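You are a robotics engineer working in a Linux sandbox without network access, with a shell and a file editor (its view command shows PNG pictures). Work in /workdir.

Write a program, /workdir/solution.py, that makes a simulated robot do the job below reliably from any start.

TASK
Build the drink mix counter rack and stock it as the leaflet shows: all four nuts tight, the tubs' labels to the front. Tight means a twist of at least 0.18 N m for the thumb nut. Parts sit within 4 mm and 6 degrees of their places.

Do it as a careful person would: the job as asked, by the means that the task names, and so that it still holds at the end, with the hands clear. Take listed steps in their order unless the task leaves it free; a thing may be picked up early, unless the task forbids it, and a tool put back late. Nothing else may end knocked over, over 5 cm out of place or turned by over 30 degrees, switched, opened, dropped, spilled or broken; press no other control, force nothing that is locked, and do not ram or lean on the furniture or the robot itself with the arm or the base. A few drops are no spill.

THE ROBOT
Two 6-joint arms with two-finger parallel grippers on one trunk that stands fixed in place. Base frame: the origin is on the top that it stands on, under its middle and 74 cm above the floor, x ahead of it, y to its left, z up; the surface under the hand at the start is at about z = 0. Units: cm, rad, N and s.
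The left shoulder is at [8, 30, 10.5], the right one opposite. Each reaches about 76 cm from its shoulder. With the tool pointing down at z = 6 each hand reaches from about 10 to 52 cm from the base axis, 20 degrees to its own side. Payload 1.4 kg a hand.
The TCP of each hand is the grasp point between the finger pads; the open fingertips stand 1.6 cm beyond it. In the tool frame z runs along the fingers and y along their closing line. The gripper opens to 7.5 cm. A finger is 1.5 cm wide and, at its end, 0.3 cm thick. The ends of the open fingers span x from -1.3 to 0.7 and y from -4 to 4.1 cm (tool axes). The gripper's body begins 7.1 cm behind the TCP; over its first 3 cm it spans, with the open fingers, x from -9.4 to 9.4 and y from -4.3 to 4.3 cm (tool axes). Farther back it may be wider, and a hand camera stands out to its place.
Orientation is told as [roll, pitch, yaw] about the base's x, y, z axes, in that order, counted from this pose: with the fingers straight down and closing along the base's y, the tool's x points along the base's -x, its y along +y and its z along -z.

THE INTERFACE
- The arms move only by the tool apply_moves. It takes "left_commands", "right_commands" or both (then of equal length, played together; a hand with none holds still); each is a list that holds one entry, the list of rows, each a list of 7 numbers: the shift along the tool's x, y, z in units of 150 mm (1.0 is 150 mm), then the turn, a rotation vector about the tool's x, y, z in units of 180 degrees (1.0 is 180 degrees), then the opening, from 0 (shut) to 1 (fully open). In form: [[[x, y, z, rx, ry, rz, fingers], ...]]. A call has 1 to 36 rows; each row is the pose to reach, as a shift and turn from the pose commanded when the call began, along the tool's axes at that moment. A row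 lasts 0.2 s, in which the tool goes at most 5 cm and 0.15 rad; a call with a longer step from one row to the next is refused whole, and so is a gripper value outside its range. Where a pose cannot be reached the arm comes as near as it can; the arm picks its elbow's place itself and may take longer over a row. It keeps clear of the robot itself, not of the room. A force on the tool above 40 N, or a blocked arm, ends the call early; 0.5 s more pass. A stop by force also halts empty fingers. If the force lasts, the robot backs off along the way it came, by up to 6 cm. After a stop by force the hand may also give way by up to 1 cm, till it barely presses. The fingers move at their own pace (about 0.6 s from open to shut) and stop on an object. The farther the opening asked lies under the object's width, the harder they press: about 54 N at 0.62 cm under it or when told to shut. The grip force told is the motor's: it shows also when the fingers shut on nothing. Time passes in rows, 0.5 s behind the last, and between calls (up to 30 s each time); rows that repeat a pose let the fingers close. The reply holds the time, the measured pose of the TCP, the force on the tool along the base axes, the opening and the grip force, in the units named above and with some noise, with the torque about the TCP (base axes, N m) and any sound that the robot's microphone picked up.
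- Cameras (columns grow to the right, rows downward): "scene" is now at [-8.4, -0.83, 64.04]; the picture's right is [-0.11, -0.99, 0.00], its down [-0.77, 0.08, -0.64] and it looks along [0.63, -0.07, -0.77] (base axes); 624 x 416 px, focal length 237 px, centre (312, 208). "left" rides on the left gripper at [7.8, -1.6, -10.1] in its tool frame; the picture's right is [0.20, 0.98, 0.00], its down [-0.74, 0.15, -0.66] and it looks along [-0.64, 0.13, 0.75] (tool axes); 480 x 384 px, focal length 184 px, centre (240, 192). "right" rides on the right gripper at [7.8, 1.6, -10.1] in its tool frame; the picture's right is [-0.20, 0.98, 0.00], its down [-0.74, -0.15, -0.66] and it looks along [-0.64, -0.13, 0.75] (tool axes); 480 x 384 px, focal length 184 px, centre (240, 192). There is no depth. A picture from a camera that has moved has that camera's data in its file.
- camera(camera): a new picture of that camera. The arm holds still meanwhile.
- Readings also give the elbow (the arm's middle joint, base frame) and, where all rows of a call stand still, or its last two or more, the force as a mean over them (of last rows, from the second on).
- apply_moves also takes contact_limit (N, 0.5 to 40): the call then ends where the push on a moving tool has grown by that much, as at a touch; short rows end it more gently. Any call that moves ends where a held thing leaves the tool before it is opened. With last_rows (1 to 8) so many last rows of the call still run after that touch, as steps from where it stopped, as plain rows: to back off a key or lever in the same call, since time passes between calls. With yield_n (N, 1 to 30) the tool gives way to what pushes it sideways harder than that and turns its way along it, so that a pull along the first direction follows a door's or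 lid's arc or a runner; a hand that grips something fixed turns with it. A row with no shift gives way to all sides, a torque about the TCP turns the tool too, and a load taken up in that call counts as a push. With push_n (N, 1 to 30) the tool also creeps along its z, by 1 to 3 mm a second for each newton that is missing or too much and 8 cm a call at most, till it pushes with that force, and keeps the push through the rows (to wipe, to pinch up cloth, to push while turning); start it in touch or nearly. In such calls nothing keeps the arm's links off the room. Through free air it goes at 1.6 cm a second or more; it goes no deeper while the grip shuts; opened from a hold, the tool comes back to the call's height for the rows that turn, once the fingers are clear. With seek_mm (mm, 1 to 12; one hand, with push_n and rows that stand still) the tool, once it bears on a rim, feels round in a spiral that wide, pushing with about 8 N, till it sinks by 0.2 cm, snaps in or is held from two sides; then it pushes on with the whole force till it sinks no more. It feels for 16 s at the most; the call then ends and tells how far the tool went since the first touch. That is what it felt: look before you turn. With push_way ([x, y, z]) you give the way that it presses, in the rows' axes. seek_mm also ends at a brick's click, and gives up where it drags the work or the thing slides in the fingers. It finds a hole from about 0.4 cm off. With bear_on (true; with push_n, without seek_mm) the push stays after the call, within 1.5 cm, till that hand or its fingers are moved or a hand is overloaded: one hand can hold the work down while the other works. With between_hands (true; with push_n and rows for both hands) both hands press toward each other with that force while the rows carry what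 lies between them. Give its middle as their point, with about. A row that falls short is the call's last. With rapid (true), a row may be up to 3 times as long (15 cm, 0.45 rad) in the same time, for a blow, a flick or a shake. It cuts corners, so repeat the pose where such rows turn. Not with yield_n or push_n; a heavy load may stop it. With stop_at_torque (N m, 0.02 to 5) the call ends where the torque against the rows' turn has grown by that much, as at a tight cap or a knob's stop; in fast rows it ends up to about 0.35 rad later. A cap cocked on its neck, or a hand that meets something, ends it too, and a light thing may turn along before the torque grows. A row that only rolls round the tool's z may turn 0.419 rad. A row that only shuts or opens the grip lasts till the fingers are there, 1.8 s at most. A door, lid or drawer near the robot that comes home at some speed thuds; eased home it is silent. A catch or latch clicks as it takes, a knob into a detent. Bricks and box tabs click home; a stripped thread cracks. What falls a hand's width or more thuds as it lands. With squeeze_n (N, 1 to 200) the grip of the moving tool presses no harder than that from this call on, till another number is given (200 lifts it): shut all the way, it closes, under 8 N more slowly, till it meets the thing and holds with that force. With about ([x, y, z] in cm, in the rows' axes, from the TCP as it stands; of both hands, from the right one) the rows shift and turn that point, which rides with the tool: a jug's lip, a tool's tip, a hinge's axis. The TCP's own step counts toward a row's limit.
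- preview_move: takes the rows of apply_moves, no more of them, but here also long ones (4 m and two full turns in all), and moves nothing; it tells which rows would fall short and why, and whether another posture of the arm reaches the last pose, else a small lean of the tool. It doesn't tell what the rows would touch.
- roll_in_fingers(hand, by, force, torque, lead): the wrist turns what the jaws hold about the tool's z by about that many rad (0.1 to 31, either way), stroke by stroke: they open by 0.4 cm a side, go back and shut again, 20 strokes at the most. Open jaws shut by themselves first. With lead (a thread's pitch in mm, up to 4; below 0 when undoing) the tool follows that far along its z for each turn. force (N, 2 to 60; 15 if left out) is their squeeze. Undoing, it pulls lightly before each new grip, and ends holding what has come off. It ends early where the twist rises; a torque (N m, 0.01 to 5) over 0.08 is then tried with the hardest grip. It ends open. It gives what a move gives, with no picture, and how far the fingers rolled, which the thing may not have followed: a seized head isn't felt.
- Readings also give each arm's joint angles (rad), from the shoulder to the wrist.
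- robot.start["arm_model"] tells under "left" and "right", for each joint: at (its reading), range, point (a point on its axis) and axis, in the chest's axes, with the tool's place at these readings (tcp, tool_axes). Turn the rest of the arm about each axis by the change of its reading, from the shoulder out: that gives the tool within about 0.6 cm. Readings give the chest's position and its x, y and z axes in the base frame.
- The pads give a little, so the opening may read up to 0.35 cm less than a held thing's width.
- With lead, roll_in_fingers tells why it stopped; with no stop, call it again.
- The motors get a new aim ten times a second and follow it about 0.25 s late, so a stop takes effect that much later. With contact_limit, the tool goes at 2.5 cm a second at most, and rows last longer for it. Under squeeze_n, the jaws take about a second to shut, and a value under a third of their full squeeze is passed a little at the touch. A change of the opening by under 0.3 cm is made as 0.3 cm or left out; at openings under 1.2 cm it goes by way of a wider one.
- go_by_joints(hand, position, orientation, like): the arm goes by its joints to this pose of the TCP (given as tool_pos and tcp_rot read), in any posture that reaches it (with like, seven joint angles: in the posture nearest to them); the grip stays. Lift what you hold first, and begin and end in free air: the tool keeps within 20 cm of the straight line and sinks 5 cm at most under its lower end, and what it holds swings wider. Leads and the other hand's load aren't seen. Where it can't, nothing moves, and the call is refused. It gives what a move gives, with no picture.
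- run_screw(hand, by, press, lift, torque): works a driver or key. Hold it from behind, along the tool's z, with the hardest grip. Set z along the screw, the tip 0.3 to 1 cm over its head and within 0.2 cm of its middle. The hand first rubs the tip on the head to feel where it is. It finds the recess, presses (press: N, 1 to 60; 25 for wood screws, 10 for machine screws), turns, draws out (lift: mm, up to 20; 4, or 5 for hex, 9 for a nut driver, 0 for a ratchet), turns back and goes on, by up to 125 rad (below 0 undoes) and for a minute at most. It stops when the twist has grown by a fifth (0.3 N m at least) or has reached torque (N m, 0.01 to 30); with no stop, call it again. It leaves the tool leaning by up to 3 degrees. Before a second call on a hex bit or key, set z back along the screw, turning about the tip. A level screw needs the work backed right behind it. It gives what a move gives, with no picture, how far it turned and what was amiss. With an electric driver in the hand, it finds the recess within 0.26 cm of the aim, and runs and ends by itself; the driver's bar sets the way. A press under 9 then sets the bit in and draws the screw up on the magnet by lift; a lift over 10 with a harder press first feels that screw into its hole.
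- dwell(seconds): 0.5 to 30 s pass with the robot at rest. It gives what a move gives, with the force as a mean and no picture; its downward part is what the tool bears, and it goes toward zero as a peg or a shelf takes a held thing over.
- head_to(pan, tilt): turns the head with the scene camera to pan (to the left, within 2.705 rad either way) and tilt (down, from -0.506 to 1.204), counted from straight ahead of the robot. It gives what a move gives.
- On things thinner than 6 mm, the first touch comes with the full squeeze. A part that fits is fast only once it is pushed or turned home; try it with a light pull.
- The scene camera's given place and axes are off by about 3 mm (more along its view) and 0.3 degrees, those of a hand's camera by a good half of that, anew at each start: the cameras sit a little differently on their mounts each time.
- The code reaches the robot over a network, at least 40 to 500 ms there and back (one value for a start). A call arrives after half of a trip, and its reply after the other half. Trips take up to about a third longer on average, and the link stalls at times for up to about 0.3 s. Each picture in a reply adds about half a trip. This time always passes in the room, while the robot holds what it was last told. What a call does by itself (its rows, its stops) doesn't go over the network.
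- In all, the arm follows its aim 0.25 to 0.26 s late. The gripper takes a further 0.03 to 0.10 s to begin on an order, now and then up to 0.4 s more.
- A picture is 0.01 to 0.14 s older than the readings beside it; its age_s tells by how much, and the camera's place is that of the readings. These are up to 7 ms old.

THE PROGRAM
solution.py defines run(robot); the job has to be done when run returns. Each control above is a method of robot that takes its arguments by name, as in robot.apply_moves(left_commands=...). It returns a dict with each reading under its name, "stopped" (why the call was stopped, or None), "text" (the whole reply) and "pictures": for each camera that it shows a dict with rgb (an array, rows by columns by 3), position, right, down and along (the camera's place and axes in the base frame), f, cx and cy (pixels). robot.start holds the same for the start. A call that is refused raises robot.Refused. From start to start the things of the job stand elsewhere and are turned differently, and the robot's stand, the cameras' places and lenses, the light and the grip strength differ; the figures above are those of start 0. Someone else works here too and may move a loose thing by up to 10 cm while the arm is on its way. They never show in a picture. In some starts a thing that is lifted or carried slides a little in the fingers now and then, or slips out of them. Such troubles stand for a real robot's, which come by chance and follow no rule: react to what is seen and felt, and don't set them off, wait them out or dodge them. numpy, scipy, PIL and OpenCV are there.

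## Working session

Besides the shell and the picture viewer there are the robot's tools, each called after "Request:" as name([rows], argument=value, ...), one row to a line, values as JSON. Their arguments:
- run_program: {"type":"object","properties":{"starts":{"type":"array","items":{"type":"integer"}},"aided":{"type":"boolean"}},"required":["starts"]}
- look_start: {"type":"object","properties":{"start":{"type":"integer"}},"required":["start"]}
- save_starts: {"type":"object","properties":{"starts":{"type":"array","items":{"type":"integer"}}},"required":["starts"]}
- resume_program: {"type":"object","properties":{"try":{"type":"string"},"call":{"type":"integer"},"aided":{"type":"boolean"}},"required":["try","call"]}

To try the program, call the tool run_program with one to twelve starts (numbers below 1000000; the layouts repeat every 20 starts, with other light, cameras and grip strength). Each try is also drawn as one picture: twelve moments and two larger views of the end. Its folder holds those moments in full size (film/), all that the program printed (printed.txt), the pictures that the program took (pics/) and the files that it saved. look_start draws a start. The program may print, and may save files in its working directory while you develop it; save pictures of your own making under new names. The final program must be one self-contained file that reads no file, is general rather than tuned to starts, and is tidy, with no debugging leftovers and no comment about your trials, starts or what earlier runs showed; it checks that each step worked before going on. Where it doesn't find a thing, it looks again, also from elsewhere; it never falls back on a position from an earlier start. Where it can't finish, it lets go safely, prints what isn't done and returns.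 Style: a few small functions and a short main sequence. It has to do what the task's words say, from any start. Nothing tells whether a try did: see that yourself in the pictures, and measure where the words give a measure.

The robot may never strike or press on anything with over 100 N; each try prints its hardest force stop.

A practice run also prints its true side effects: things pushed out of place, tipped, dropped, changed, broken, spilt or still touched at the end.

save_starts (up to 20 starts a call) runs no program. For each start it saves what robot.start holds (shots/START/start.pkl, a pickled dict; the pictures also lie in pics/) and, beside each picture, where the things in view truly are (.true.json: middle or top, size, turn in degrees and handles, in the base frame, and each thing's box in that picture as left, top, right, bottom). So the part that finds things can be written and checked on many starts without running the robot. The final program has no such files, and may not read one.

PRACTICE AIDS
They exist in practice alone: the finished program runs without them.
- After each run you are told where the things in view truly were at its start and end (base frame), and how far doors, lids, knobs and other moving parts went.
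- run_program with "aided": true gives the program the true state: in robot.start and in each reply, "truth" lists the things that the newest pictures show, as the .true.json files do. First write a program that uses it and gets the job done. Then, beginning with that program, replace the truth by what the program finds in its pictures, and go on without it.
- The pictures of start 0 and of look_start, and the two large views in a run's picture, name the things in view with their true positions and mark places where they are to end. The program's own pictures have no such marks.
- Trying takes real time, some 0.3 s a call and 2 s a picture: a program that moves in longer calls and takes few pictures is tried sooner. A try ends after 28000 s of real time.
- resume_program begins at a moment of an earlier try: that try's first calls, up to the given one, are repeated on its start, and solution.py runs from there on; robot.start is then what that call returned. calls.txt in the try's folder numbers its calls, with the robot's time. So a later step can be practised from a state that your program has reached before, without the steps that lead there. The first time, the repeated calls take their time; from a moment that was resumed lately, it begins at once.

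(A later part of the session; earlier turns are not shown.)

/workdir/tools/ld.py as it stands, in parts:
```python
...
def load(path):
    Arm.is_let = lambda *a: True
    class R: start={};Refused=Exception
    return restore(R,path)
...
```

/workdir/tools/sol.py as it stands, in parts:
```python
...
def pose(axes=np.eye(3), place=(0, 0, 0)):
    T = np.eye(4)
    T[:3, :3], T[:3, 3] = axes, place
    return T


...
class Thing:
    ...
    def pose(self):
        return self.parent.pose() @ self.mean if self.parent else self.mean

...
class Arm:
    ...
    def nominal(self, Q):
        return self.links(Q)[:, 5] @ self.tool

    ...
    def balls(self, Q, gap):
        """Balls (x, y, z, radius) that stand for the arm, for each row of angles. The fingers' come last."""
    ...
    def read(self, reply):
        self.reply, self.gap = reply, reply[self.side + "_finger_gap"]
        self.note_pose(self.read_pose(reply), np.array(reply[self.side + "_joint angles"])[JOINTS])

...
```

```bash
cd /workdir; grep -n "STEP\|TROUBLE\|TEXT" runs/045_start141/dev.txt | cut -c1-200 | head -50; echo; grep -n "STEP\|TROUBLE\|TEXT" runs/045_start145/dev.txt | cut -c1-250 | head -30
```

```text
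1:[0 0s] STEP swing_aside
2:[4 17s] STEP look_around
49:[38 113s] STEP set_base
80:[95 207s] STEP fit_frame 1
137:[130 265s] STEP fit_frame -1
168:[166 323s] STEP fit_shelf lower
200:[209 404s] STEP fit_shelf upper
263:[295 513s] STEP fit_sign
315:[357 599s] STEP stock upper 0
351:[403 664s] STEP stock upper 1
390:[456 740s] STEP stock upper -1
430:[515 856s] STEP stock lower 0
457:[554 924s] STEP stock lower 1
490:[600 1009s] STEP stock lower -1
513:[635 1096s]   TEXT left hand out of reach, approached as far as the arm can: row 8 (row 8: the arm would meet the other arm; short by 1.9 cm and 0.07 rad)
515:[636 1097s]   TEXT left hand out of reach, approached as far as the arm can: row 1 (row 1: the arm would meet the other arm; short by 0.6 cm and 0.017 rad)
517:[637 1098s]   TEXT left hand out of reach, approached as far as the arm can: row 1 (row 1: the arm would meet the other arm; short by 1.3 cm and 0.052 rad)
518:[637 1098s] TROUBLE stock the left arm was stopped on its way: out of reach 
521:[638 1099s]   TEXT right hand out of reach, approached as far as the arm can: row 1 (row 1: the arm would meet the other arm; short by 0.7 cm and 0.0 rad)
522:[638 1099s] TROUBLE stock the right hand was stopped: out of reach 
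525:[639 1100s]   TEXT right hand out of reach, approached as far as the arm can: row 1 (row 1: the arm would meet the other arm; short by 0.5 cm and 0.0 rad)
526:[639 1100s] TROUBLE stock the right hand was stopped: out of reach 
529:[640 1101s]   TEXT right hand out of reach, approached as far as the arm can: row 1 (row 1: the arm would meet the other arm; short by 0.4 cm and 0.0 rad)
530:[640 1101s] TROUBLE stock the right hand was stopped: out of reach 
533:[641 1102s]   TEXT right hand out of reach, approached as far as the arm can: row 1 (row 1: the arm would meet the other arm; short by 0.5 cm and 0.0 rad)
534:[641 1102s] TROUBLE stock the right hand was stopped: out of reach 
537:[642 1103s]   TEXT right hand out of reach, approached as far as the arm can: row 1 (row 1: the arm would meet the other arm; short by 0.5 cm and 0.0 rad)
538:[642 1103s] TROUBLE stock the right hand was stopped: out of reach 
541:[643 1104s]   TEXT right hand out of reach, approached as far as the arm can: row 1 (row 1: the arm would meet the other arm; short by 0.5 cm and 0.0 rad)
542:[643 1104s] TROUBLE stock the right hand was stopped: out of reach 
545:[644 1104s]   TEXT right hand out of reach, approached as far as the arm can: row 1 (row 1: the arm would meet the other arm; short by 0.4 cm and 0.0 rad)
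546:[644 1104s] TROUBLE stock the right hand was stopped: out of reach 
548:[644 1104s] STEP withdraw
550:[645 1105s]   TEXT right hand out of reach, approached as far as the arm can: row 1 (row 1: the arm would meet the other arm; short by 0.4 cm and 0.0 rad)
551:[645 1105s] TROUBLE withdraw the right hand was stopped: out of reach 
554:[646 1106s]   TEXT right hand out of reach, approached as far as the arm can: row 1 (row 1: the arm would meet the other arm; short by 0.5 cm and 0.0 rad)
555:[646 1106s] TROUBLE withdraw the right hand was stopped: out of reach 
558:[647 1107s]   TEXT right hand out of reach, approached as far as the arm can: row 1 (row 1: the arm would meet the other arm; short by 0.5 cm and 0.0 rad)
559:[647 1107s] TROUBLE withdraw the right hand was stopped: out of reach 
562:[648 1108s]   TEXT right hand out of reach, approached as far as the arm can: row 1 (row 1: the arm would meet the other arm; short by 0.5 cm and 0.0 rad)
563:[648 1108s] TROUBLE withdraw the right hand was stopped: out of reach 
566:[649 1108s]   TEXT right hand out of reach, approached as far as the arm can: row 1 (row 1: the arm would meet the other arm; short by 0.5 cm and 0.0 rad)
567:[649 1108s] TROUBLE withdraw the right hand was stopped: out of reach 
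570:[650 1109s]   TEXT right hand out of reach, approached as far as the arm can: row 1 (row 1: the arm would meet the other arm; short by 0.4 cm and 0.0 rad)
571:[650 1109s] TROUBLE withdraw the right hand was stopped: out of reach 
574:[651 1110s]   TEXT right hand out of reach, approached as far as the arm can: row 1 (row 1: the arm would meet the other arm; short by 0.4 cm and 0.0 rad)
575:[651 1110s] TROUBLE withdraw the right hand was stopped: out of reach 
578:[652 1111s]   TEXT right hand out of reach, approached as far as the arm can: row 1 (row 1: the arm would meet the other arm; short by 0.4 cm and 0.0 rad)
579:[652 1111s] TROUBLE withdraw the right hand was stopped: out of reach 

1:[0 0s] STEP swing_aside
2:[4 17s] STEP look_around
52:[40 124s] STEP set_base
142:[166 365s]   TEXT right hand out of reach, approached as far as the arm can: row 20 (row 20: the arm would meet the other arm; short by 2.5 cm and 0.07 rad)
144:[167 366s]   TEXT right hand out of reach, approached as far as the arm can: row 1 (row 1: the arm would meet the other arm; short by 1.2 cm and 0.035 rad)
146:[168 367s]   TEXT right hand out of reach, approached as far as the arm can: row 1 (row 1: the arm would meet the other arm; short by 1.3 cm and 0.035 rad)
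147:[168 367s] TROUBLE set_base the right arm was stopped on its way: out of reach 
162:[183 407s]   TEXT right hand out of reach, approached as far as the arm can: row 20 (row 20: the arm would meet the other arm; short by 1.9 cm and 0.07 rad)
164:[184 408s]   TEXT right hand out of reach, approached as far as the arm can: row 1 (row 1: the arm would meet the other arm; short by 1.0 cm and 0.035 rad)
166:[185 408s]   TEXT right hand out of reach, approached as far as the arm can: row 1 (row 1: the arm would meet the other arm; short by 1.0 cm and 0.035 rad)
167:[185 408s] TROUBLE set_base the right arm was stopped on its way: out of reach 
184:[201 448s]   TEXT right hand out of reach, approached as far as the arm can: row 20 (row 20: the arm would meet the other arm; short by 1.2 cm and 0.052 rad)
186:[202 450s]   TEXT right hand out of reach, approached as far as the arm can: row 1 (row 1: the arm would meet the other arm; short by 1.0 cm and 0.035 rad)
188:[203 450s]   TEXT right hand out of reach, approached as far as the arm can: row 1 (row 1: the arm would meet the other arm; short by 1.0 cm and 0.035 rad)
189:[203 450s] TROUBLE set_base the right arm was stopped on its way: out of reach 
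206:[219 496s]   TEXT right hand out of reach, approached as far as the arm can: row 22 (row 22: the arm would meet the other arm; short by 0.9 cm and 0.035 rad)
208:[220 497s]   TEXT right hand out of reach, approached as far as the arm can: row 1 (row 1: the arm would meet the other arm; short by 0.9 cm and 0.035 rad)
210:[221 498s]   TEXT right hand out of reach, approached as far as the arm can: row 1 (row 1: the arm would meet the other arm; short by 0.9 cm and 0.035 rad)
211:[221 498s] TROUBLE set_base the right arm was stopped on its way: out of reach 
226:[239 541s]   TEXT right hand out of reach, approached as far as the arm can: row 23 (row 23: the arm would meet the other arm; short by 1.5 cm and 0.07 rad)
228:[240 542s]   TEXT right hand out of reach, approached as far as the arm can: row 1 (row 1: the arm would meet the other arm; short by 1.2 cm and 0.052 rad)
230:[241 543s]   TEXT right hand out of reach, approached as far as the arm can: row 1 (row 1: the arm would meet the other arm; short by 1.1 cm and 0.052 rad)
231:[241 543s] TROUBLE set_base the right arm was stopped on its way: out of reach 
246:[259 584s]   TEXT right hand out of reach, approached as far as the arm can: row 20 (row 20: the arm would meet the other arm; short by 0.5 cm and 0.017 rad)
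248:[260 585s]   TEXT right hand out of reach, approached as far as the arm can: row 1 (row 1: the arm would meet the other arm; short by 0.6 cm and 0.017 rad)
250:[261 586s]   TEXT right hand out of reach, approached as far as the arm can: row 1 (row 1: the arm would meet the other arm; short by 0.6 cm and 0.035 rad)
251:[261 586s] TROUBLE set_base the right arm was stopped on its way: out of reach 
266:[275 624s]   TEXT right hand out of reach, approached as far as the arm can: row 21 (row 21: the arm would meet the other arm; short by 1.5 cm and 0.07 rad)
268:[276 625s]   TEXT right hand out of reach, approached as far as the arm can: row 1 (row 1: the arm would meet the other arm; short by 1.2 cm and 0.052 rad)
270:[277 626s]   TEXT right hand out of reach, approached as far as the arm can: row 1 (row 1: the arm would meet the other arm; short by 1.1 cm and 0.052 rad)
```

```bash
cd /workdir; cat tools/ld.py; cat dev/dev.py; sed -n 490,520p runs/045_start141/dev.txt | cut -c1-200; sed -n 128,147p runs/045_start145/dev.txt | cut -c1-200; grep -l "meet the other arm" runs/*/dev.txt
```

```text
import sys,pickle,time,glob
exec(open('/workdir/tools/sol.py').read())
World.__init__=globals().get('_World_init',World.__init__)
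def load(path):
    Arm.is_let = lambda *a: True
    class R: start={};Refused=Exception
    return restore(R,path)
import json
from PIL import Image
def pic(path):
    j=json.load(open(path+'.json')); j['rgb']=np.array(Image.open(path+'.png').convert('RGB')); return j
def hand_view(w,path):
    p=pic(path); arm=w.left if 'left' in path else w.right
    arm.q=arm.solve_nominal((given_pose(p)@inv(arm.mount))[None])[0][0]; o=w.other(arm); o.q=o.solve(o.parked())[0][0]; arm.gap=1
    return arm.view(p)


# ================================================================ DEV
import time, pickle, os
KINDS = {"counter rack base": "base", "side frame": "frame", "header sign": "sign", "small shelf": "shelf",
         "thumb nut": "nut", "lemon drink mix tub": "tub", "orange drink mix tub": "tub", "frame holder": "holder"}
np.set_printoptions(precision=2, suppress=True, linewidth=170)


def truth_list(truth):
    out = []
    for e in truth:
        k = KINDS.get(e["name"])
        if k:
            c = np.array(e["centre"], float)
            T = planar(c[0], c[1], e["yaw"] * DEG, c[2] - e["size"][2] / 2)
            out.append((k, e["name"].split()[0] if k == "tub" else None, T, e))
    return out


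def overlay(view, seen, name, scale=2, gamma=0.7):
    im = cv2.resize((255 * (view.rgb[:, :, ::-1] / 255.) ** gamma).astype(np.uint8), None, fx=scale, fy=scale, interpolation=cv2.INTER_CUBIC)
    for t, s in seen.items():
        s.update()
        col = (0, 255, 0) if s.fits else (0, 0, 255)
        for p, d in zip(s.pixels, s.tangents):
            a, b = ((p + 0.5 + k * d * 0.6) * scale - 0.5 for k in (-1, 1))
            cv2.line(im, tuple(np.rint(a * 16).astype(int)), tuple(np.rint(b * 16).astype(int)), col, 1, cv2.LINE_AA, 4)
    cs, _ = cv2.findContours(np.uint8(~view.free), cv2.RETR_LIST, cv2.CHAIN_APPROX_SIMPLE)
    cv2.polylines(im, [c * scale for c in cs], True, (255, 0, 255), 1)
    cv2.imwrite(name, im)
    return im


import sys, types, traceback
_mod = sys.modules.setdefault("soldev", types.ModuleType("soldev"))
for _c in (World, Belief, Thing, Head, Arm, Lens, Shape):
    _c.__module__ = "soldev"; setattr(_mod, _c.__name__, _c)
LOG = open("dev.txt", "w") if os.path.basename(os.getcwd())[:1].isdigit() else open(os.devnull, "w")
STATE = dict(calls=0, pics=0, world=None, t=0, truth=None)


def log(*a):
    print(f"[{STATE['calls']} {STATE['t']:.0f}s]", *a, file=LOG, flush=True)


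class Spy:
    def __init__(self, robot):
        self._r, self.start, self.Refused = robot, robot.start, robot.Refused

    def __getattr__(self, name):
        if name.startswith("_"): raise AttributeError(name)
        def call(**k):
            r = getattr(self._r, name)(**k)
            STATE["calls"] += 1
            STATE["t"] = r.get("t", STATE["t"])
            if r.get("truth"): STATE["truth"] = r["truth"]
            side = "left" if "left_commands" in k or k.get("hand") == "left" else "right"
            opts = {a: b for a, b in k.items() if "commands" not in a}
            if "out of reach" in r.get("text", "") or r.get("stopped") or name == "roll_in_fingers" or "push_n" in k or "sound" in r.get("text", "").lower():
                log("  CALL", name, opts, r.get("stopped"), r.get(side + "_ft_force"), r.get(side + "_torque"), r.get(side + "_finger_gap"),
                    {a: b for a, b in r.items() if not a.startswith(("left", "right", "chest", "head", "truth", "text", "pictures", "stopped", "taken")) and a != "t"})
                if "out of reach" in r.get("text", "") or r.get("stopped") or name == "roll_in_fingers" or "seek_mm" in k:
                    log("  TEXT", " | ".join(l for l in r.get("text", "").split("\n") if not l.startswith(("left_", "right_", "chest", "head", "t:", "right joints", "left joints", "stops so")) or "reach" in l)[:700])
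            return r
        return call


def errors(world, things):
    """Estimate minus truth, against the base where there is one."""
    if not STATE["truth"]: return ""
    TL, out = truth_list(STATE["truth"]), []
    for t in things:
        c = [(norm(np.array(e["centre"]) - carry(t.pose(), (0, 0, e["size"][2] / 2))), i) for i, (k, fl, T, e) in enumerate(TL) if k == t.kind]
        if c:
            e = TL[min(c)[1]][3]
            d = carry(t.pose(), (0, 0, e["size"][2] / 2)) - e["centre"]
            out.append(f"{t.kind}{d} y{wrap(yaw_of(t.pose()) - e['yaw'] * DEG) / DEG:.0f} t{lean_of(t.pose()) / DEG:.1f}/{e.get('tilt')}")
    return " ".join(out)


_study = World.study
def study(self, view, wanted=()):
    c0 = view.owner.camera_pose()
    seen = _study(self, view, wanted)
    e = to_twist(inv(c0) @ view.owner.camera_pose())
    STATE["pics"] += 1
    overlay(view, seen, f"o{STATE['pics']:03d}.jpg")
    pickle.dump(dict(rgb=view.rgb, cam=view.owner.camera_pose(), f=view.focal, c=view.centre, free=view.free, truth=STATE["truth"],
                     things=[(t.kind, t.flavour, t.pose(), t.placed) for t in self.things]), open(f"r{STATE['pics']:03d}.pkl", "wb")) if STATE.get("rec") else 0
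    tot = sum(s.count for s in seen.values()) or 1
    log(f"  o{STATE['pics']} {view.owner.side} d{norm(e[:3]):.2f},{norm(e[3:]) / DEG:.2f} fit {sum(s.count for s in seen.values() if s.fits)}/{tot}",
        " ".join(f"{t.kind}:{seen[t].count}:{seen[t].quality:.2f}" for t in seen if t in wanted or not seen[t].fits and seen[t].count > 45),
        errors(self, [*wanted, *self.all("base")]) if wanted else "")
    return seen
World.study = study


MOVES = open("moves.txt", "w") if LOG.name == "dev.txt" else LOG
_move = move
def move(aims, **options):
    r = _move(aims, **options)
    for self, rows in aims.items():
        want = self.poses(rows[-1])[0]
        T, k = self.pose(), self.side
        print(f"[{STATE['calls']} {STATE['t']:.0f}s] {k[0]} n{len(rows)} at{T[:3, 3]} tilt{lean_of(T @ DOWN) / DEG:.1f} cmd-meas{want[:3, 3] - T[:3, 3]} dq{np.round((rows[-1] - self.q) / DEG, 1)} F{self.reply[k + '_ft_force']} T{self.reply[k + '_torque']} gap{self.gap}",
              *options.values(), "STOP" if r else "", file=MOVES, flush=True)
    return r


def traced(name):
    f = globals()[name]
    def g(*a, **k):
        log(name, *[x.side if isinstance(x, Arm) else f"{x}@{x.place()}" if isinstance(x, Thing) else x for x in [b for y in a for b in (y[1:3] if isinstance(y, Plan) else [y])] if isinstance(x, (Arm, Thing, str, int))])
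        r = f(*a, **k)
        if isinstance(r, np.ndarray) and r.size < 7 or isinstance(r, (bool, float)): log("  ->", r)
        return r
    g.__name__ = name
    globals()[name] = g


def checkpoint(world, name):
    robot = world.robot
    for o in (world, *world.arms): o.robot = None
    pickle.dump((world, STATE, robot.start["head pan, tilt"]), open(f"state_{name}.pkl", "wb"))
    for o in (world, *world.arms): o.robot = robot
    log("CHECKPOINT", name); print("checkpoint", name, STATE["calls"], STATE["t"])


def restore(robot, path):
    world, state, pan = pickle.load(open(path, "rb"))
    STATE.update(state)
    spy = Spy(robot); spy.start = {**robot.start, "head pan, tilt": pan}
    for o in (world, *world.arms): o.robot = spy
    for t in world.things: t.shape = SHAPES[t.kind]; t.clues = getattr(t, 'clues', 0.0); t.confirmed = getattr(t, 'confirmed', True); t.ruled_out = []
    world.troubles = 0; world.surveyed = True
    for a in world.arms: a.friction = getattr(a, 'friction', FRICTION)
    if isinstance(world.fixtures, list): world.fixtures = dict(zip(["pole", "left", "right", "leaflet"], world.fixtures)); world.fence(world.right_end, world.left_end)
    if "t" in robot.start and "left_tool_pos" in robot.start:
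        for a in world.arms:
            lead = a.lead; a.read(robot.start); a.lead = lead
    return world


for _n in "close_in let_go move_on_table find_again search drag choose_site calibrate sweep carry_over enter fit_frame fit_shelf set_nut fit_nut look_at inspect fit_sign stock recover search_near make_room put_away stands_in_slot".split():
    if _n in globals(): traced(_n)
[600 1009s] STEP stock lower -1
[600 1009s] stock lower -1
[600 1009s]    plan inf staging 1.62 ('right', array([ 42.  , -31.31,   0.  ]), 0)
[600 1009s] move_on_table orange tub@[ 49.8  -27.41  -0.02] right
[602 1025s] close_in right orange tub@[ 49.8  -27.41  -0.02]
[606 1038s]   o220 right d0.02,0.04 fit 66/66 tub:50:0.84 tub[-0.61  0.09 -0.02] y-0 t0.3/0 base[-0.78  0.16  0.09] y-0 t0.2/0
[608 1040s]   o221 right d0.03,0.07 fit 50/50 tub:50:0.76 tub[-0.61  0.08 -0.02] y-0 t0.3/0 base[-0.78  0.16  0.09] y-0 t0.2/0
[612 1045s]   o222 right d0.00,0.00 fit 33/33 tub:33:0.97 tub[-0.51 -0.12 -0.17] y0 t1.2/1 base[-0.78  0.16  0.09] y-0 t0.2/0
[612 1045s] carry_over right orange tub@[ 49.7  -27.79   2.03]
[614 1049s]   o223 right d0.01,0.02 fit 131/131 tub:33:0.91 tub[-0.55  0.11 -0.1 ] y-0 t0.6/1 base[-0.78  0.16  0.09] y-0 t0.2/0
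[616 1052s]    holding TRUE [ 20.74 -21.02 -11.3 ] yaw 45.0 tilt 0 hand yaw 30 pitch 10
[616 1052s] let_go right orange tub@[ 42.1  -31.22   0.17]
[617 1054s]    opened TRUE [ 20.64 -21.02 -11.6 ] yaw 45.0 tilt 0 4.98
[618 1055s]    backed TRUE [ 20.64 -21.02 -11.6 ] yaw 45.0 tilt 0
[619 1055s]   o224 right d0.01,0.03 fit 185/185 tub:50:0.82 tub[-0.56  0.08  0.  ] y0 t0.0/0 base[-0.78  0.16  0.09] y-0 t0.2/0
[619 1055s]    plan 0.38 ('right', 10)
[619 1055s] close_in right orange tub@[ 42.04 -31.22   0.  ]
[622 1062s]   o225 right d0.03,0.06 fit 103/114 tub:50:0.74 tub[-0.56  0.07  0.  ] y0 t0.0/0 base[-0.78  0.16  0.09] y-0 t0.2/0
[624 1064s]   o226 right d0.04,0.07 fit 103/103 tub:50:0.68 tub[-0.56  0.07 -0.  ] y0 t0.0/0 base[-0.78  0.16  0.09] y-0 t0.2/0
[630 1072s]   o227 right d0.02,0.07 fit 87/87 tub:34:0.91 tub[-0.74 -0.09 -0.14] y-2 t1.3/1 base[-0.78  0.16  0.09] y-0 t0.2/0
[630 1072s] carry_over right orange tub@[ 41.8  -31.35   1.77] 0
[633 1086s]   o228 right d0.04,0.22 fit 424/435 tub:34:0.91 tub[-0.69  0.37 -0.03] y-2 t1.0/0 base[-0.78  0.16  0.09] y-0 t0.2/0
[635 1096s]   CALL apply_moves {} None [0.0, -0.3, 0.6] [0.02, 0.01, 0.03] 4.94 {}
[635 1096s]   TEXT left hand out of reach, approached as far as the arm can: row 8 (row 8: the arm would meet the other arm; short by 1.9 cm and 0.07 rad)
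[636 1097s]   CALL apply_moves {} None [0.3, 0.5, 0.8] [0.02, 0.04, 0.0] 4.94 {}
[636 1097s]   TEXT left hand out of reach, approached as far as the arm can: row 1 (row 1: the arm would meet the other arm; short by 0.6 cm and 0.017 rad)
[637 1098s]   CALL apply_moves {} None [-0.1, 0.0, 0.8] [0.0, -0.02, -0.06] 4.94 {}
[637 1098s]   TEXT left hand out of reach, approached as far as the arm can: row 1 (row 1: the arm would meet the other arm; short by 1.3 cm and 0.052 rad)
[637 1098s] TROUBLE stock the left arm was stopped on its way: out of reach 
[637 1098s] recover
[638 1099s]   CALL apply_moves {} None [-0.3, -0.4, 0.0] [0.0, -0.02, 0.02] 4.18 {}
[130 292s]   -> False
[151 328s]    opened  2.87
[152 330s]    backed 
[152 330s]    opened TRUE [ 8.93 22.32 -0.4 ] yaw -132.0 tilt 0 2.87
[153 331s]    backed TRUE [ 8.93 22.32 -0.4 ] yaw -132.0 tilt 0
[154 331s]   o41 right d0.06,0.19 fit 291/291 base:99:0.87 base[ 0.63 -0.    0.02] y-0 t0.1/0 base[ 0.63 -0.    0.02] y-0 t0.1/0
[154 331s] drag base@[ 24.13 -10.9    0.02]
[156 343s] close_in left base@[ 24.13 -10.9    0.02]
[159 347s]   o42 left d0.02,0.16 fit 495/495 base:158:0.81 base[ 0.63 -0.01  0.04] y-0 t0.1/0 base[ 0.63 -0.01  0.04] y-0 t0.1/0
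[159 347s] search shelf@[ 28.18 -32.86   0.01] 13
[159 347s]   -> False
[161 349s]   o43 left d0.05,0.13 fit 399/399 base:140:0.82 base[0.62 0.04 0.05] y0 t0.1/0 base[0.62 0.04 0.05] y0 t0.1/0
[163 353s] close_in right base@[ 24.12 -10.86   0.05]
[166 365s]   CALL apply_moves {} None [0.2, -0.8, 0.1] [0.02, 0.04, 0.06] 3.86 {}
[166 365s]   TEXT right hand out of reach, approached as far as the arm can: row 20 (row 20: the arm would meet the other arm; short by 2.5 cm and 0.07 rad)
[167 366s]   CALL apply_moves {} None [0.8, 0.0, 0.7] [-0.06, 0.02, 0.02] 3.86 {}
[167 366s]   TEXT right hand out of reach, approached as far as the arm can: row 1 (row 1: the arm would meet the other arm; short by 1.2 cm and 0.035 rad)
[168 367s]   CALL apply_moves {} None [0.6, -0.3, -0.2] [-0.05, -0.01, 0.01] 3.86 {}
[168 367s]   TEXT right hand out of reach, approached as far as the arm can: row 1 (row 1: the arm would meet the other arm; short by 1.3 cm and 0.035 rad)
[168 367s] TROUBLE set_base the right arm was stopped on its way: out of reach 
runs/043_start131/dev.txt
runs/044_start1029/dev.txt
runs/044_start2005/dev.txt
runs/045_start141/dev.txt
runs/045_start145/dev.txt
```

```bash
cd /workdir; cat src/f_handle.py
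```

```text
# ---------------------------------------------------------------- looking

def viewpoints(world, arm, point, distance, margin, count):
    """Free motor angles from which the hand's camera has that point in the open half of its picture, and its places."""
    T = np.array([pointing((0, 0, 0), arm.bearing(point) + yaw, pitch, roll) for yaw, pitch, roll
                  in RANDOM.uniform((-80, -5, -20), (80, 85, 20), (count, 3)) * DEG])
    rays = arm.lens.rays(RANDOM.uniform((170, 70), (310, 140), (count, 2)))
    rays *= distance * RANDOM.uniform(0.85, 1.2, (count, 1)) / norm(rays, axis=1, keepdims=True)
    T[:, :3, 3] = point - (T[:, :3, :3] @ carry(arm.true_mount(), rays)[..., None])[..., 0]
    Q, room = arm.solve(T)
    good = room > 0.08
    if good.any():
        good[good] = world.clearance(arm, Q[good], cap=margin) >= margin
    return Q[good], (T[good] @ arm.true_mount())[:, :3, 3]


def go_and_see(world, arm, points, distance=20, margin=2.5, facing=(0, 0, 0)):
    """Takes the hand's camera, if it can, to where these points show, best from the side that `facing` points to."""
    middle, other = points.mean(0), world.other(arm)
    for farther, share, count, laziness in ((1, 1, 500, 0.04), (1.4, 1, 800, 0.2), (1.2, 0.6, 2000, 0.04),
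                                            (1.9, 0.6, 2000, 0.5)):
        Q, eyes = (part[:60] for part in viewpoints(world, arm, middle, distance * farther, margin * share, count))
        if len(Q):
            balls = other.balls(other.q, other.gap)[0]
            merit = np.array([1 - hidden(eye, points, world.solids(), balls).mean() for eye in eyes])
            merit += np.minimum(arm.room(Q), 0.3) / 2 - laziness * norm(Q - arm.q, axis=1)
            merit += 0.5 * (eyes - middle) @ facing / norm(eyes - middle, axis=1)
            if world.go(arm, Q[np.argsort(-merit)[:3]], min(margin, 4)):
                return
    log("TROUBLE no viewpoint")


def top_of(thing):
    return carry(thing.pose(), thing.shape.points[:: 1 + len(thing.shape.points) // 40] + [0, 0, 0.1])


def shows(world, arm, wanted):
    """Takes a picture; true if the part is in it. Loose parts that fit it badly are sought near their places."""
    view = world.view(arm)
    seen = world.study(view, [wanted])
    for thing in [t for t in world.things if t.parent is None and not t.lost]:
        sighting = seen.get(thing)
        quality, plain = (sighting.quality, sighting.plain() and sighting.count > 35) if sighting else (0, False)
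        absent = wanted.rides_on(thing) and not any(t in seen and seen[t].fits for t in (thing, wanted))
        if absent or plain and quality < (0.75 if thing.kind == "shelf" else 0.4):
            anyhow = not upright(thing.pose()) or thing.place()[2] > 0.3
            if search(world, view, thing, 13, max(FITS, quality + 0.12), anyhow) and wanted.rides_on(thing):
                seen = world.study(view, [wanted])
    return wanted in seen and seen[wanted].fits


def nearer_arm(world, place):
    return min(world.arms, key=lambda arm: norm(arm.pivots[0, :2] - place[:2]))


def search_near(world, place, things, within=np.inf, anyhow=False, distance=30):
    """Searches for these parts with a hand's camera over that place. Returns those not found."""
    arm = world.work_with(nearer_arm(world, place))
    go_and_see(world, arm, place + ring(distance / 5, 1.5), distance, facing=(0, 0, 1.5))
    view = world.view(arm)
    world.study(view)
    return [thing for thing in things if not search(world, view, thing, within, anyhow=anyhow)]


def stations(world):
    """Places over which the hands' cameras see the whole table between them."""
    return [place for place in grid((16, 42), (20, 38, 0, -20, -40), [0]) if world.right_end < place[1] < world.left_end]


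def sweep(world, things):
    """Searches the whole table for these parts with the hands' cameras. Returns those not found."""
    for place in stations(world):
        things = things and search_near(world, place, things)
    return things


def vacant_slots(world, thing):
    """Where a frame or the sign can stand, as (parent, pose in it): in the holder, then in the rack."""
    in_rack = {"frame": [channel(1), channel(-1)], "sign": [shift(0, CHANNEL_Y + SLOT_Y, PLATE + SLOT_BOTTOM - NOTCH)]}
    slots = [(world.the("holder"), local) for kind, local in IN_HOLDER if kind == thing.kind]
    slots += [(world.the("base"), local) for local in in_rack.get(thing.kind, [])]
    return [(parent, local) for parent, local in slots if not world.at(thing.kind, parent.pose() @ local)]


def stands_in_slot(world, thing):
    """Looks whether a lost frame or sign stands in a slot near its last place, even askew."""
    last = thing.pose()
    for parent, local in vacant_slots(world, thing):
        if norm(carry(parent.pose(), local[:3, 3]) - last[:3, 3]) < 8:
            thing.put(parent, local, ASKEW[thing.kind])
            thing.missing = False
            arm = world.work_with(nearer_arm(world, thing.place()))
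            go_and_see(world, arm, top_of(thing), 24, 4, thing.pose()[:3, int(thing.kind == "sign")] * -0.5)
            if shows(world, arm, thing):
                return True
            thing.put(None, last, TUMBLED)
            thing.missing = True
    return False


def lies_there(world, thing):
    """Searches from near by for a part that may have fallen over, close to its place."""
    return not search_near(world, thing.place(), [thing], 4.5, True, 15 + thing.shape.radius)


def find_again(world, thing):
    """Looks for a part that is not where it was: near by, then from the head, then everywhere."""
    def found_from(place):
        if place is not None:
            return not search_near(world, place, [thing], 20 + norm((place - last[:3, 3])[:2]), anyhow)
        for arm in world.arms:
            world.park(arm)
        return not survey(world, [thing], anyhow)

    thing = thing.parent if thing.parent is world.the("holder") else thing
    thing.attach(None)
    last, anyhow = thing.pose(), thing.kind not in ("base", "holder")
    thing.missing, thing.placed, thing.ruled_out = True, False, []
    if stands_in_slot(world, thing):
        return
    for place in (last[:3, 3] * [1, 1, 0], last[:3, 3] * [1, 1, 0.3], None, None, *stations(world)):
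        if found_from(place):
            if not anyhow or lies_there(world, thing):
                thing.ruled_out = []
                return
            thing.ruled_out.append(thing.place())
            thing.mean, thing.missing = last, True
    raise Trouble(f"the {thing} is not to be found")


def look_at(world, thing, facing=(-0.9, 0, 0.5)):
    """Looks at a loose part from near by, and searches for it if it is not there."""
    arm = world.work_with(nearer_arm(world, thing.place()))
    go_and_see(world, arm, top_of(thing), 17 + thing.shape.radius / 2, 3, np.array(facing))
    if not shows(world, arm, thing):
        find_again(world, thing)


def calibrate(world, arm):
    """Looks at the parts from several sides, till the arm's model agrees with the pictures."""
    world.work_with(arm)
    targets = sorted((t for t in world.things if not t.parent and not t.lost),
                     key=lambda t: norm(t.place()[:2] - arm.pivots[0, :2]))
    base, good = world.the("base"), 0
    for k, target in enumerate([base, base, *targets[:8:2], base, *targets[1:8:2], base]):
        distance, margin = (36, 7) if good < 1 else (27, 5) if good < 3 else (20, 3)
        go_and_see(world, arm, top_of(target), distance, margin, np.array([0, arm.sign * (-1) ** k * 0.6, 0]))
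        view = world.view(arm)
        seen = world.study(view)
        good += sum(s.count for s in seen.values() if s.fits) > 150
        if base in seen and seen[base].fits and Colours(world, view).front_shows(base) < -0.15:
            base.put(None, base.pose() @ turn(z=np.pi), ON_TABLE)
            world.study(view)
        if good >= 7:
            return
    if good < 4:
        raise Trouble(f"the {arm.side} hand's camera does not make out the parts")


# ---------------------------------------------------------------- taking and setting down

class Grip(NamedTuple):
    """A part's least and greatest width between the fingers, their opening round it, and their squeeze."""
    least: float
    most: float
    opening: float
    squeeze: float = 200


GRIPS = {"base": Grip(2.14, 2.14, 3.9), "frame": Grip(1.2, 1.8, 2.8), "shelf": Grip(5.6, 5.6, 7.1),
         "sign": Grip(0.4, 0.4, 2.4), "nut": Grip(1.5, 2.54, 3.75), "tub": Grip(4.04, 4.26, 5.45, 25)}
BACK, ABOVE, RELEASE = 6.0, 2.5, 0.7
IN_HAND = spread((0.2, 0.08, 0.2), (1.2, 3, 1.2))
HAND_CORNERS = np.array([(0, 0, TIP, 1), (-10, 0, -6.3, 1), (9, 0, -10, 1), (0, 0, -30, 1)])
ALL_ROUND = np.arange(0, 360, 15)
AWKWARD, REGRASP = 3.2, 1.0


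def touching(point, depth, *degrees):
    """A tool pose with this yaw, pitch and roll, whose fingertips reach that far past the point."""
    return pointing(point, *np.radians(degrees)) @ shift(z=depth - TIP)


def unzip(pairs):
    return tuple(map(np.array, zip(*pairs)))


@functools.cache
def grasps(kind):
    """Tool poses in the part's frame, each with a cost. The steep ones are for parts that have fallen over."""
    pairs = itertools.product
    if kind == "base":
        return [(touching((x, y, 2.05), 0.7, yaw, pitch), pitch / 60)
                for x, y, yaw, pitch in pairs((-SPAN, SPAN), (-6.5, 0, 7), (-90, 90), (0, 15, 30))]
    if kind == "frame":
        return ([(touching((0, 0.2, 8.6), 1.6, 90, pitch), abs(pitch - 30) / 60) for pitch in range(10, 55, 5)]
                + [(touching((0, 0.22, 5.6), 0.1, yaw, pitch), 2)
                   for yaw, pitch in pairs((0, 180), (-90, -70, -55, -50, 62, 68, 75, 90))])
    if kind == "shelf":
        return [(touching((side * x, 0, 1.1), 0.8, 90 + side * 90, pitch), pitch / 60 + (x < 3) * (2 - x / 4))
                for side, x, pitch in pairs((-1, 1), (3, 0, -4), range(0, 40, 5)) if x > 0 or pitch < 20]
    if kind == "sign":
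        return [(touching((side * x, 0, 6.2), 1.2, 90 + side * 90, pitch), abs(x - 2) / 15 + pitch / 100)
                for side, x, pitch in pairs((-1, 1), range(-4, 9, 2), range(20, 55, 5)) if x > 0 or pitch < 40]
    if kind == "nut":
        return ([(touching((0, 0, 1.1), 0.75 if abs(pitch) < 125 else 0.05, yaw, pitch), min(1.5, abs(pitch) / 40))
                 for yaw, pitch in pairs(ALL_ROUND, range(-170, 181, 10))]
                + [(touching((0, 0, 1.1), 0.55, *angles), 1.8) for angles in pairs(ALL_ROUND, (-30, -20), (-10, 10))])
    return [(touching((0, 0, 5.4), 1.2, yaw, pitch), abs(pitch) / 100 + (not 0 <= pitch <= 50))
            for yaw, pitch in pairs(ALL_ROUND, range(-150, 151, 10))]


def tool_efforts(world, arm, thing, tools, opening):
    """What it costs the arm to go to these tool poses, and to lift or draw back from them. After troubles it dares more."""
    costs, chosen = np.full(len(tools), np.inf), np.flatnonzero(arm.solve(tools)[1] > 0.01)
    if len(chosen):
        tools = tools[chosen]
        Q, room = arm.solve(np.stack([tools, shift(z=ABOVE) @ tools, tools @ shift(z=-ABOVE)], 1))
        clear = world.clearance(arm, Q, opening, [thing], bare=True, cap=1.0)
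        room, clear = room.reshape(-1, 3).min(1), clear.reshape(-1, 3).min(1)
        good = (room > 0.01) & (clear > -0.07 * world.troubles)
        costs[chosen] = np.where(good, 2 - np.minimum(room / 0.25, 1) - clear - 5 * np.minimum(clear, 0), np.inf)
    return costs


def efforts(world, arm, thing, poses, holds, taking=True, slope=0.25):
    """For each pose of the part and each hold, the arm's cost of taking or leaving it there. The fingers' closing
    line may have that slope."""
    poses, holds, grip = np.array(poses), np.array(holds), GRIPS[thing.kind]
    heights = np.einsum("ni,mij->nmj", poses[:, 2], holds)
    n, m = np.nonzero((abs(heights[..., 1]) < slope) & ((heights @ HAND_CORNERS.T).min(2) > 0))
    tools, costs = poses[n] @ holds[m], np.full(heights.shape[:2], np.inf)
    if len(tools):
        keys = np.round(tools.reshape(-1, 16) @ np.sqrt(np.arange(16) + np.pi), 7)
        _, distinct, which = np.unique(keys, return_index=True, return_inverse=True)
        opening = grip.opening if taking else grip.most + RELEASE
        costs[n, m] = np.concatenate([tool_efforts(world, arm, thing, tools[some], opening)
                                      for some in np.array_split(distinct, len(distinct) // 500 + 1)])[which]
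    return costs + 2 * heights[..., 1] ** 2


def taking_costs(world, thing, poses):
    """For each pose of the part, the least cost of taking it."""
    holds, costs = unzip(grasps(thing.kind))
    return np.min([costs + efforts(world, arm, thing, poses, holds) for arm in world.arms], axis=(0, 2))


class Plan(NamedTuple):
    cost: float
    thing: Thing
    arm: Arm = None
    grasp: np.ndarray = None
    goal: np.ndarray = None


def cheapest(plans):
    return min(plans, key=lambda plan: plan.cost)


def best_plan(world, thing, goals, options=None):
    """The cheapest plan for moving the part to one of the goals, which are (pose, cost). After troubles it varies."""
    plans, held = [Plan(np.inf, thing)], isinstance(thing.parent, Arm)
    holds, costs = unzip([(inv(thing.mean), 0)] if held else options or grasps(thing.kind))
    effort = functools.partial(efforts, world, slope=0.65 if thing.kind == "tub" else 0.25)
    costs = costs + RANDOM.exponential(0.3 * world.troubles, len(costs))
    for arm in [] if not goals else [thing.parent] if held else world.arms:
        taking = costs if held else costs + effort(arm, thing, [thing.pose()], holds)[0]
        usable, (poses, goal_costs) = np.isfinite(taking), unzip(goals)
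        if usable.any():
            totals = taking[usable] + effort(arm, thing, poses, holds[usable], False) + goal_costs[:, None]
            for k in np.argsort(totals.min(0))[:15]:
                grasp, goal = holds[usable][k], totals[:, k].argmin()
                if held or totals[goal, k] == np.inf or arm.is_let(thing.pose() @ grasp, GRIPS[thing.kind].opening):
                    plans.append(Plan(totals[goal, k], thing, arm, grasp, poses[goal]))
                    break
    return cheapest(plans)


def lying_poses(thing):
    """The ways in which the part may be laid down at the origin: as usual, or if it has fallen over, anyhow."""
    T = thing.pose()
    spin = np.arctan2(-T[2, 0], -T[2, 1]) if thing.shape.round and abs(T[2, 2]) < 0.95 else 0
    return [turn(z=yaw * DEG) @ resting(thing.shape, rest) @ turn(z=spin) for yaw in ALL_ROUND
            for rest in RESTS[thing.kind] if upright(rest) or not upright(T)]


def free_spots(world, thing, users, avoid=()):
    """Poses on the table, with costs, at a few places within easy reach of each of these arms."""
    def costs_at(places, lyings):
        poses = np.array([shift(*place) for place in places])[:, None] @ lyings
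        points = carry_each(poses.reshape(-1, 4, 4), thing.shape.points[::3])
        room = world.gaps(np.pad(points, ((0, 0), (0, 0), (0, 1))), [thing], 6.0)
        if len(avoid):
            room = np.minimum(room, KDTree(avoid[:, :2]).query(points[..., :2])[0].min(1) - 1)
        crowding = np.where(room > 0.9, (6 - room) * 0.4 + 2 * (room < 1.5), np.inf).reshape(len(places), -1)
        return poses, crowding + norm(places - thing.place(), axis=1)[:, None] / 60

    lyings, spots = np.array(lying_poses(thing)), []
    table = grid(np.arange(8, 44, 2.0), np.arange(world.right_end + 4, world.left_end - 4, 2.0), [0])
    for user in users if len(lyings) else ():
        places = table[abs(norm(table[:, :2] - user.pivots[0, :2], axis=1) - 30) < 10]
        costs = costs_at(places, lyings[:1] if thing.shape.round else lyings[:12])[1].min(1)
        for _ in range(6):
            best = places[[costs.argmin()]]
            spots += [spot for spot in zip(*(part[0] for part in costs_at(best, lyings))) if spot[1] < np.inf]
            costs[norm(places - best, axis=1) < 7] += 10
    return spots


def stages(world, thing, goals):
    """Poses on the table, each with the cost of getting the part on from there to a goal, by further regrasps too."""
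    spots = free_spots(world, thing, world.arms)
    if not spots:
        return []
    (poses, costs), (ends, end_costs), (holds, hold_costs) = map(unzip, (spots, goals, grasps(thing.kind)))
    there = np.array([efforts(world, arm, thing, poses, holds) for arm in world.arms])
    onward = np.array([(efforts(world, arm, thing, ends, holds, False) + end_costs[:, None]).min(0) for arm in world.arms])
    for _ in range(4):
        values = costs + REGRASP + (there + (onward + hold_costs)[:, None]).min((0, 2))
        onward = np.minimum(onward, (there + values[:, None]).min(1))
    return [stage for stage in zip(poses, values) if stage[1] < np.inf]


def reach(world, arm, *tools):
    """Goes to the first of these tool poses that is free and within reach."""
    Q, room = arm.solve(np.array(tools))
    if room.max() < 0:
        raise Trouble(f"the {arm.side} hand cannot reach there")
    merit = np.minimum(room, 0.02) * 200 + world.clearance(arm, Q, cap=0.5)
    if not world.go(arm, [Q[k] for k in np.argsort(-merit, kind="stable") if room[k] >= 0]):
        raise Trouble(f"the {arm.side} arm finds no free way")


def holds_it(arm, thing):
    return GRIPS[thing.kind].least - 0.45 < arm.gap < GRIPS[thing.kind].most + 0.3


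def close_in(world, arm, thing, grasp):
    """Grips the part, after looking whether it is still there."""
    arm.grip(GRIPS[thing.kind].opening)
    planned = thing.pose() @ grasp
    reach(world, arm, *[planned @ shift(z=-back) for back in (BACK, 4, ABOVE)])
    if thing.kind == "nut" and not thing.parent:
        search(world, world.view(arm), thing, 2, anyhow=True)
    if not shows(world, arm, thing):
        find_again(world, thing)
        raise Trouble(f"the {thing} was not at its place")
    if norm((thing.pose() @ grasp - planned)[:3] * [10, 10, 10, 1]) > 2.5:
        raise Trouble(f"the {thing} has been moved")
    arm.slide(thing.pose() @ grasp @ shift(z=-ABOVE))
    if not shows(world, arm, thing) or arm.miss(thing.pose() @ grasp @ shift(z=-ABOVE)) > 1.2:
        raise Trouble(f"the {thing} has been moved")
    arm.settle(thing.pose() @ grasp @ shift(z=-ABOVE), 0.3)
    arm.advance(thing.pose() @ grasp)
    if arm.miss(thing.pose() @ grasp) < 1.2:
        arm.settle(thing.pose() @ grasp, 0.2)
    if arm.miss(thing.pose() @ grasp) > 0.6:
        raise Trouble(f"the fingers do not get round the {thing}")
    arm.grip(0, GRIPS[thing.kind].squeeze)
    if not holds_it(arm, thing):
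        raise Trouble(f"the fingers missed the {thing}")


def take(world, plan):
    cost, thing, arm, grasp, _ = plan
    if cost == np.inf:
        raise Trouble(f"neither hand can take the {thing} to its place")
    if thing.parent is not world.work_with(arm):
        close_in(world, arm, thing, grasp)
        thing.clasp(arm, grasp, IN_HAND)
        thing.placed, thing.clues = False, thing.clues * 0.5
        arm.slide(shift(z=ABOVE) @ arm.pose(), 0.7)
    check_load(world, arm, thing)


def let_go(world, arm, thing, parent, play):
    """Leaves the part with its new parent, and draws the hand back."""
    arm.grip(min(GRIPS[thing.kind].most, arm.gap + 0.35) + RELEASE)
    thing.attach(parent)
    thing.play = play
    back_off(world, arm)


def back_off(world, arm):
    """Draws the empty hand back by the freest of a few straight ways."""
    here = arm.pose()
    ends = [end for way in (4.5, 3, 1.5) for end in (here @ shift(z=-way), shift(z=way) @ here,
                                                     arm.lifted(here @ shift(z=-way / 2), way / 2, 0.035 * way))]
    Q, room = arm.solve([between(here, end, part) for end in ends for part in (0.3, 0.6, 1)], arm.q)
    merits = np.minimum(world.clearance(arm, Q), [0.2, 0.5, 1] * len(ends)) + 100 * np.minimum(room, 0)
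    arm.slide(ends[np.argmax(merits.reshape(-1, 3).sum(1) - 0.02 * np.arange(len(ends)))], 0.8)


def check_load(world, arm, thing):
    """Feels whether the part is still in the fingers and looks how it lies there. Tells if it showed."""
    if not holds_it(arm, thing):
        raise Trouble(f"the {thing} slipped out of the fingers")
    other = world.other(arm)
    thing.loosen(thing.play * 0.3)
    return any([shows(world, eye, thing) for eye in ([arm] if other.is_parked() else [other, arm])])


def carry_over(world, arm, thing, goal, height):
    """Carries the held part to a little over that height above the goal, which is a function giving its pose."""
    reach(world, arm, *[shift(z=height + more) @ goal() @ inv(thing.mean) for more in (2.5, 1.2, 0.3)])
    check_load(world, arm, thing)


def move_on_table(world, plan):
    _, thing, arm, _, goal = plan
    take(world, plan)
    carry_over(world, arm, thing, lambda: goal, 0.5)
    arm.slide(shift(z=0.8) @ goal @ inv(thing.mean))
    arm.advance(shift(z=-0.1) @ goal @ inv(thing.mean))
    let_go(world, arm, thing, None, ON_TABLE)
    if upright(goal):
        thing.loosen(spread(0.1, 1))
        thing.pin(planar(*thing.place()[:2], yaw_of(thing.pose())), spread((99, 99, 0.03), (0.1, 0.1, 999)))
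    if not (shows(world, arm, thing) if upright(goal) else lies_there(world, thing)):
        find_again(world, thing)


def pinches(thing):
    """Tool poses in the part's frame from all sides, however it lies, each with a cost."""
    middle = carry(thing.pose(), thing.shape.centre)
    return [(inv(thing.pose()) @ touching(middle, 0.3, yaw, pitch, roll), pitch / 100)
            for yaw, pitch, roll in itertools.product(ALL_ROUND, range(-15, 61, 15), (-12, 0, 12))]


def make_room(world, thing):
    """For a part that no hand can get at: looks at it anew, and dares to go nearer to the neighbours' things. After
    that, sets aside the loose part next to it, or pulls a nut out by any grip."""
    look_at(world, thing)
    y, points = thing.place()[1], carry(thing.pose(), thing.shape.points)
    world.fence(min(world.right_end, y - 8), max(world.left_end, y + 6))
    others = [t for t in world.things if t is not thing and not t.parent and t.kind in ("nut", "tub", "shelf")]
    for other in sorted(others, key=lambda t: cdist([t.place()], points).min())[:3 * (world.troubles > 0)]:
        around = np.concatenate([points + offset for offset in ring(7, 0)])
        plan = best_plan(world, other, free_spots(world, other, world.arms, around))
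        if plan.cost < np.inf and cdist([other.place()], points).min() < 14:
            return move_on_table(world, plan)
    if thing.kind == "nut":
        move_on_table(world, best_plan(world, thing, free_spots(world, thing, world.arms), pinches(thing)))


def pick(world, things, goals):
    """Takes one of these parts so that it can be set at one of the goals. If need be it is first laid down
    elsewhere or otherwise turned."""
    things = [t for t in things if isinstance(t.parent, Arm) or norm(t.place() - goals[0][0][:3, 3]) < 3.5] or things
    plan = cheapest(best_plan(world, thing, goals) for thing in things)
    for _ in range(5):
        if plan.cost < AWKWARD:
            break
        staging = cheapest(best_plan(world, thing, stages(world, thing, goals)) for thing in things)
        log("   plan", round(plan.cost, 2), "staging", round(staging.cost, 2), staging.arm and (staging.arm.side, staging.goal[:3, 3], round(lean_of(staging.goal) / DEG)))
        if staging.cost >= plan.cost:
            break
        move_on_table(world, staging)
        things = [staging.thing]
        plan = best_plan(world, staging.thing, goals)
    log("   plan", round(plan.cost, 2), plan.arm and (plan.arm.side, round(lean_of(plan.grasp @ DOWN) / DEG)))
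    if plan.cost == np.inf and not isinstance(plan.thing.parent, Arm):
        make_room(world, plan.thing)
    take(world, plan)
    return plan
```

```bash
cd /workdir; ls runs/045_start141 | grep -v "^o[0-9]" | head -60; grep -n "^\[63[3-9] " runs/045_start141/moves.txt | cut -c1-200; grep -h "meet the other" runs/043_start131/dev.txt runs/044_start1029/dev.txt runs/044_start2005/dev.txt | cut -c1-170 | head -20
cat > /tmp/t1.py <<'E'
exec(open('/workdir/tools/ld.py').read())
w=load('runs/045_start141/state_fail.pkl')
L,R=w.arms
for a in w.arms: print(a.side,a.q,a.pose()[:3,3],a.nominal(a.q)[0][:3,3], a.pose()[:3,2])
def as_read(a):
    m=a.mean.copy(); a.mean=m*0; b=a.balls(a.q,a.gap)[0]; a.mean=m; return b
for f in (lambda a:a.balls(a.q,a.gap)[0], as_read):
    bl,br=f(L),f(R)
    D=cdist(bl[:,:3],br[:,:3])-bl[:,3:]-br[:,3]
    for k in np.argsort(D.ravel())[:5]:
        i,j=divmod(k,len(br)); print(i,j,round(D[i,j],2),bl[i],br[j])
    print()
E
python3 /tmp/t1.py
```

```text
calls.txt
dev.txt
ev_stocklower-1.pkl
ev_stocklower0.pkl
ev_stocklower1.pkl
ev_stockupper-1.pkl
ev_stockupper0.pkl
ev_stockupper1.pkl
film
film.png
moves.txt
pics
printed.txt
solution.py
state_fail.pkl
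state_fit_shelf.pkl
state_fit_sign.pkl
state_look_around.pkl
state_pre_stocklower-1.pkl
state_pre_stocklower0.pkl
state_pre_stocklower1.pkl
state_pre_stockupper-1.pkl
state_pre_stockupper0.pkl
state_pre_stockupper1.pkl
state_set_base.pkl
413:[634 1094s] l n23 at[28.68 38.17 38.18] tilt65.2 cmd-meas[-0.23  0.01  0.2 ] dq[-0.1 -0.2 -0.4  0.2 -0.1 -0.8] F[0.2, 1.1, -1.2] T[-0.07, -0.06, -0.03] gap4.94 
414:[635 1096s] l n23 at[26.41 25.27 29.8 ] tilt53.7 cmd-meas[-20.18 -11.05 -16.24] dq[85.4 -2.2 31.6  5.2  3.9 37.6] F[0.0, -0.3, 0.6] T[0.02, 0.01, 0.03] gap4.94 STOP
415:[636 1097s] l n17 at[26.38 25.18 29.81] tilt53.6 cmd-meas[-20.3  -10.92 -15.81] dq[85.1 -2.3 30.6  5.9  3.3 37.5] F[0.3, 0.5, 0.8] T[0.02, 0.04, 0.0] gap4.94 STOP
416:[637 1098s] l n18 at[26.38 25.17 29.8 ] tilt53.6 cmd-meas[-20.32 -11.23 -15.68] dq[85.1 -2.3 30.5  5.1  3.9 37.4] F[-0.1, 0.0, 0.8] T[0.0, -0.02, -0.06] gap4.94 STOP
417:[638 1099s] r n5 at[15.88  1.15 14.75] tilt9.9 cmd-meas[-0.01  0.1   2.93] dq[-0.2  1.8 -9.2  7.6 -0.3 -0.4] F[-0.3, -0.4, 0.0] T[0.0, -0.02, 0.02] gap4.18 STOP
418:[639 1100s] r n6 at[15.88  1.15 14.75] tilt9.9 cmd-meas[0.09 0.04 2.88] dq[-0.2  1.8 -9.   7.6  0.  -0.4] F[-0.6, -0.8, 0.5] T[0.0, 0.0, 0.01] gap4.18 STOP
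[169 347s]   TEXT left hand out of reach, approached as far as the arm can: row 4 (row 4: the arm would meet the other arm; short by 0.3 cm and 0.0 rad)
[172 350s]   TEXT left hand out of reach, approached as far as the arm can: row 2 (row 2: the arm would meet the other arm; short by 0.3 cm and 0.035 rad)
[622 1189s]   TEXT right hand out of reach, approached as far as the arm can: row 6 (row 6: the arm would meet the other arm; short by 0.5 cm and 0.035 rad)
[187 485s]   TEXT right hand out of reach, approached as far as the arm can: row 25 (row 25: the arm would meet the other arm; short by 0.9 cm and 0.017 rad)
[188 486s]   TEXT right hand out of reach, approached as far as the arm can: row 1 (row 1: the arm would meet the other arm; short by 1.5 cm and 0.035 rad)
[189 487s]   TEXT right hand out of reach, approached as far as the arm can: row 1 (row 1: the arm would meet the other arm; short by 1.5 cm and 0.035 rad)
[203 528s]   TEXT right hand out of reach, approached as far as the arm can: row 22 (row 22: the arm would meet the other arm; short by 2.1 cm and 0.087 rad)
[204 529s]   TEXT right hand out of reach, approached as far as the arm can: row 1 (row 1: the arm would meet the other arm; short by 1.2 cm and 0.052 rad)
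[205 530s]   TEXT right hand out of reach, approached as far as the arm can: row 1 (row 1: the arm would meet the other arm; short by 1.1 cm and 0.052 rad)
[208 540s]   TEXT right hand out of reach, approached as far as the arm can: row 11 (row 11: the arm would meet the other arm; short by 1.3 cm and 0.087 rad)
left [ 0.6  -0.63  1.73  1.28  2.23  1.22] [26.38 25.17 29.8 ] [26.85 24.18 30.66] [ 0.78  0.21 -0.59]
right [ 1.31  0.23  1.44  1.28  1.5  -0.68] [15.89  1.14 14.74] [16.43  2.56 15.31] [-0.07  0.16 -0.99]
34 12 0.95 [16.25 15.48 31.77  1.9 ] [17.05  8.96 32.76  3.8 ]
34 11 3.55 [16.25 15.48 31.77  1.9 ] [16.44  6.76 32.45  3.3 ]
33 12 4.45 [15.53 18.38 32.91  1.3 ] [17.05  8.96 32.76  3.8 ]
32 12 5.88 [16.11 19.81 34.18  1.3 ] [17.05  8.96 32.76  3.8 ]
34 13 6.2 [16.25 15.48 31.77  1.9 ] [16.05  5.56 36.01  2.7 ]

34 12 -0.39 [16.47 14.73 32.26  1.9 ] [16.65  9.62 33.69  3.8 ]
34 11 2.17 [16.47 14.73 32.26  1.9 ] [16.07  7.44 33.26  3.3 ]
33 12 2.98 [15.77 17.64 33.4   1.3 ] [16.65  9.62 33.69  3.8 ]
32 12 4.39 [16.35 19.04 34.7   1.3 ] [16.65  9.62 33.69  3.8 ]
34 14 4.89 [16.47 14.73 32.26  1.9 ] [15.55  9.64 25.52  1.7 ]
```

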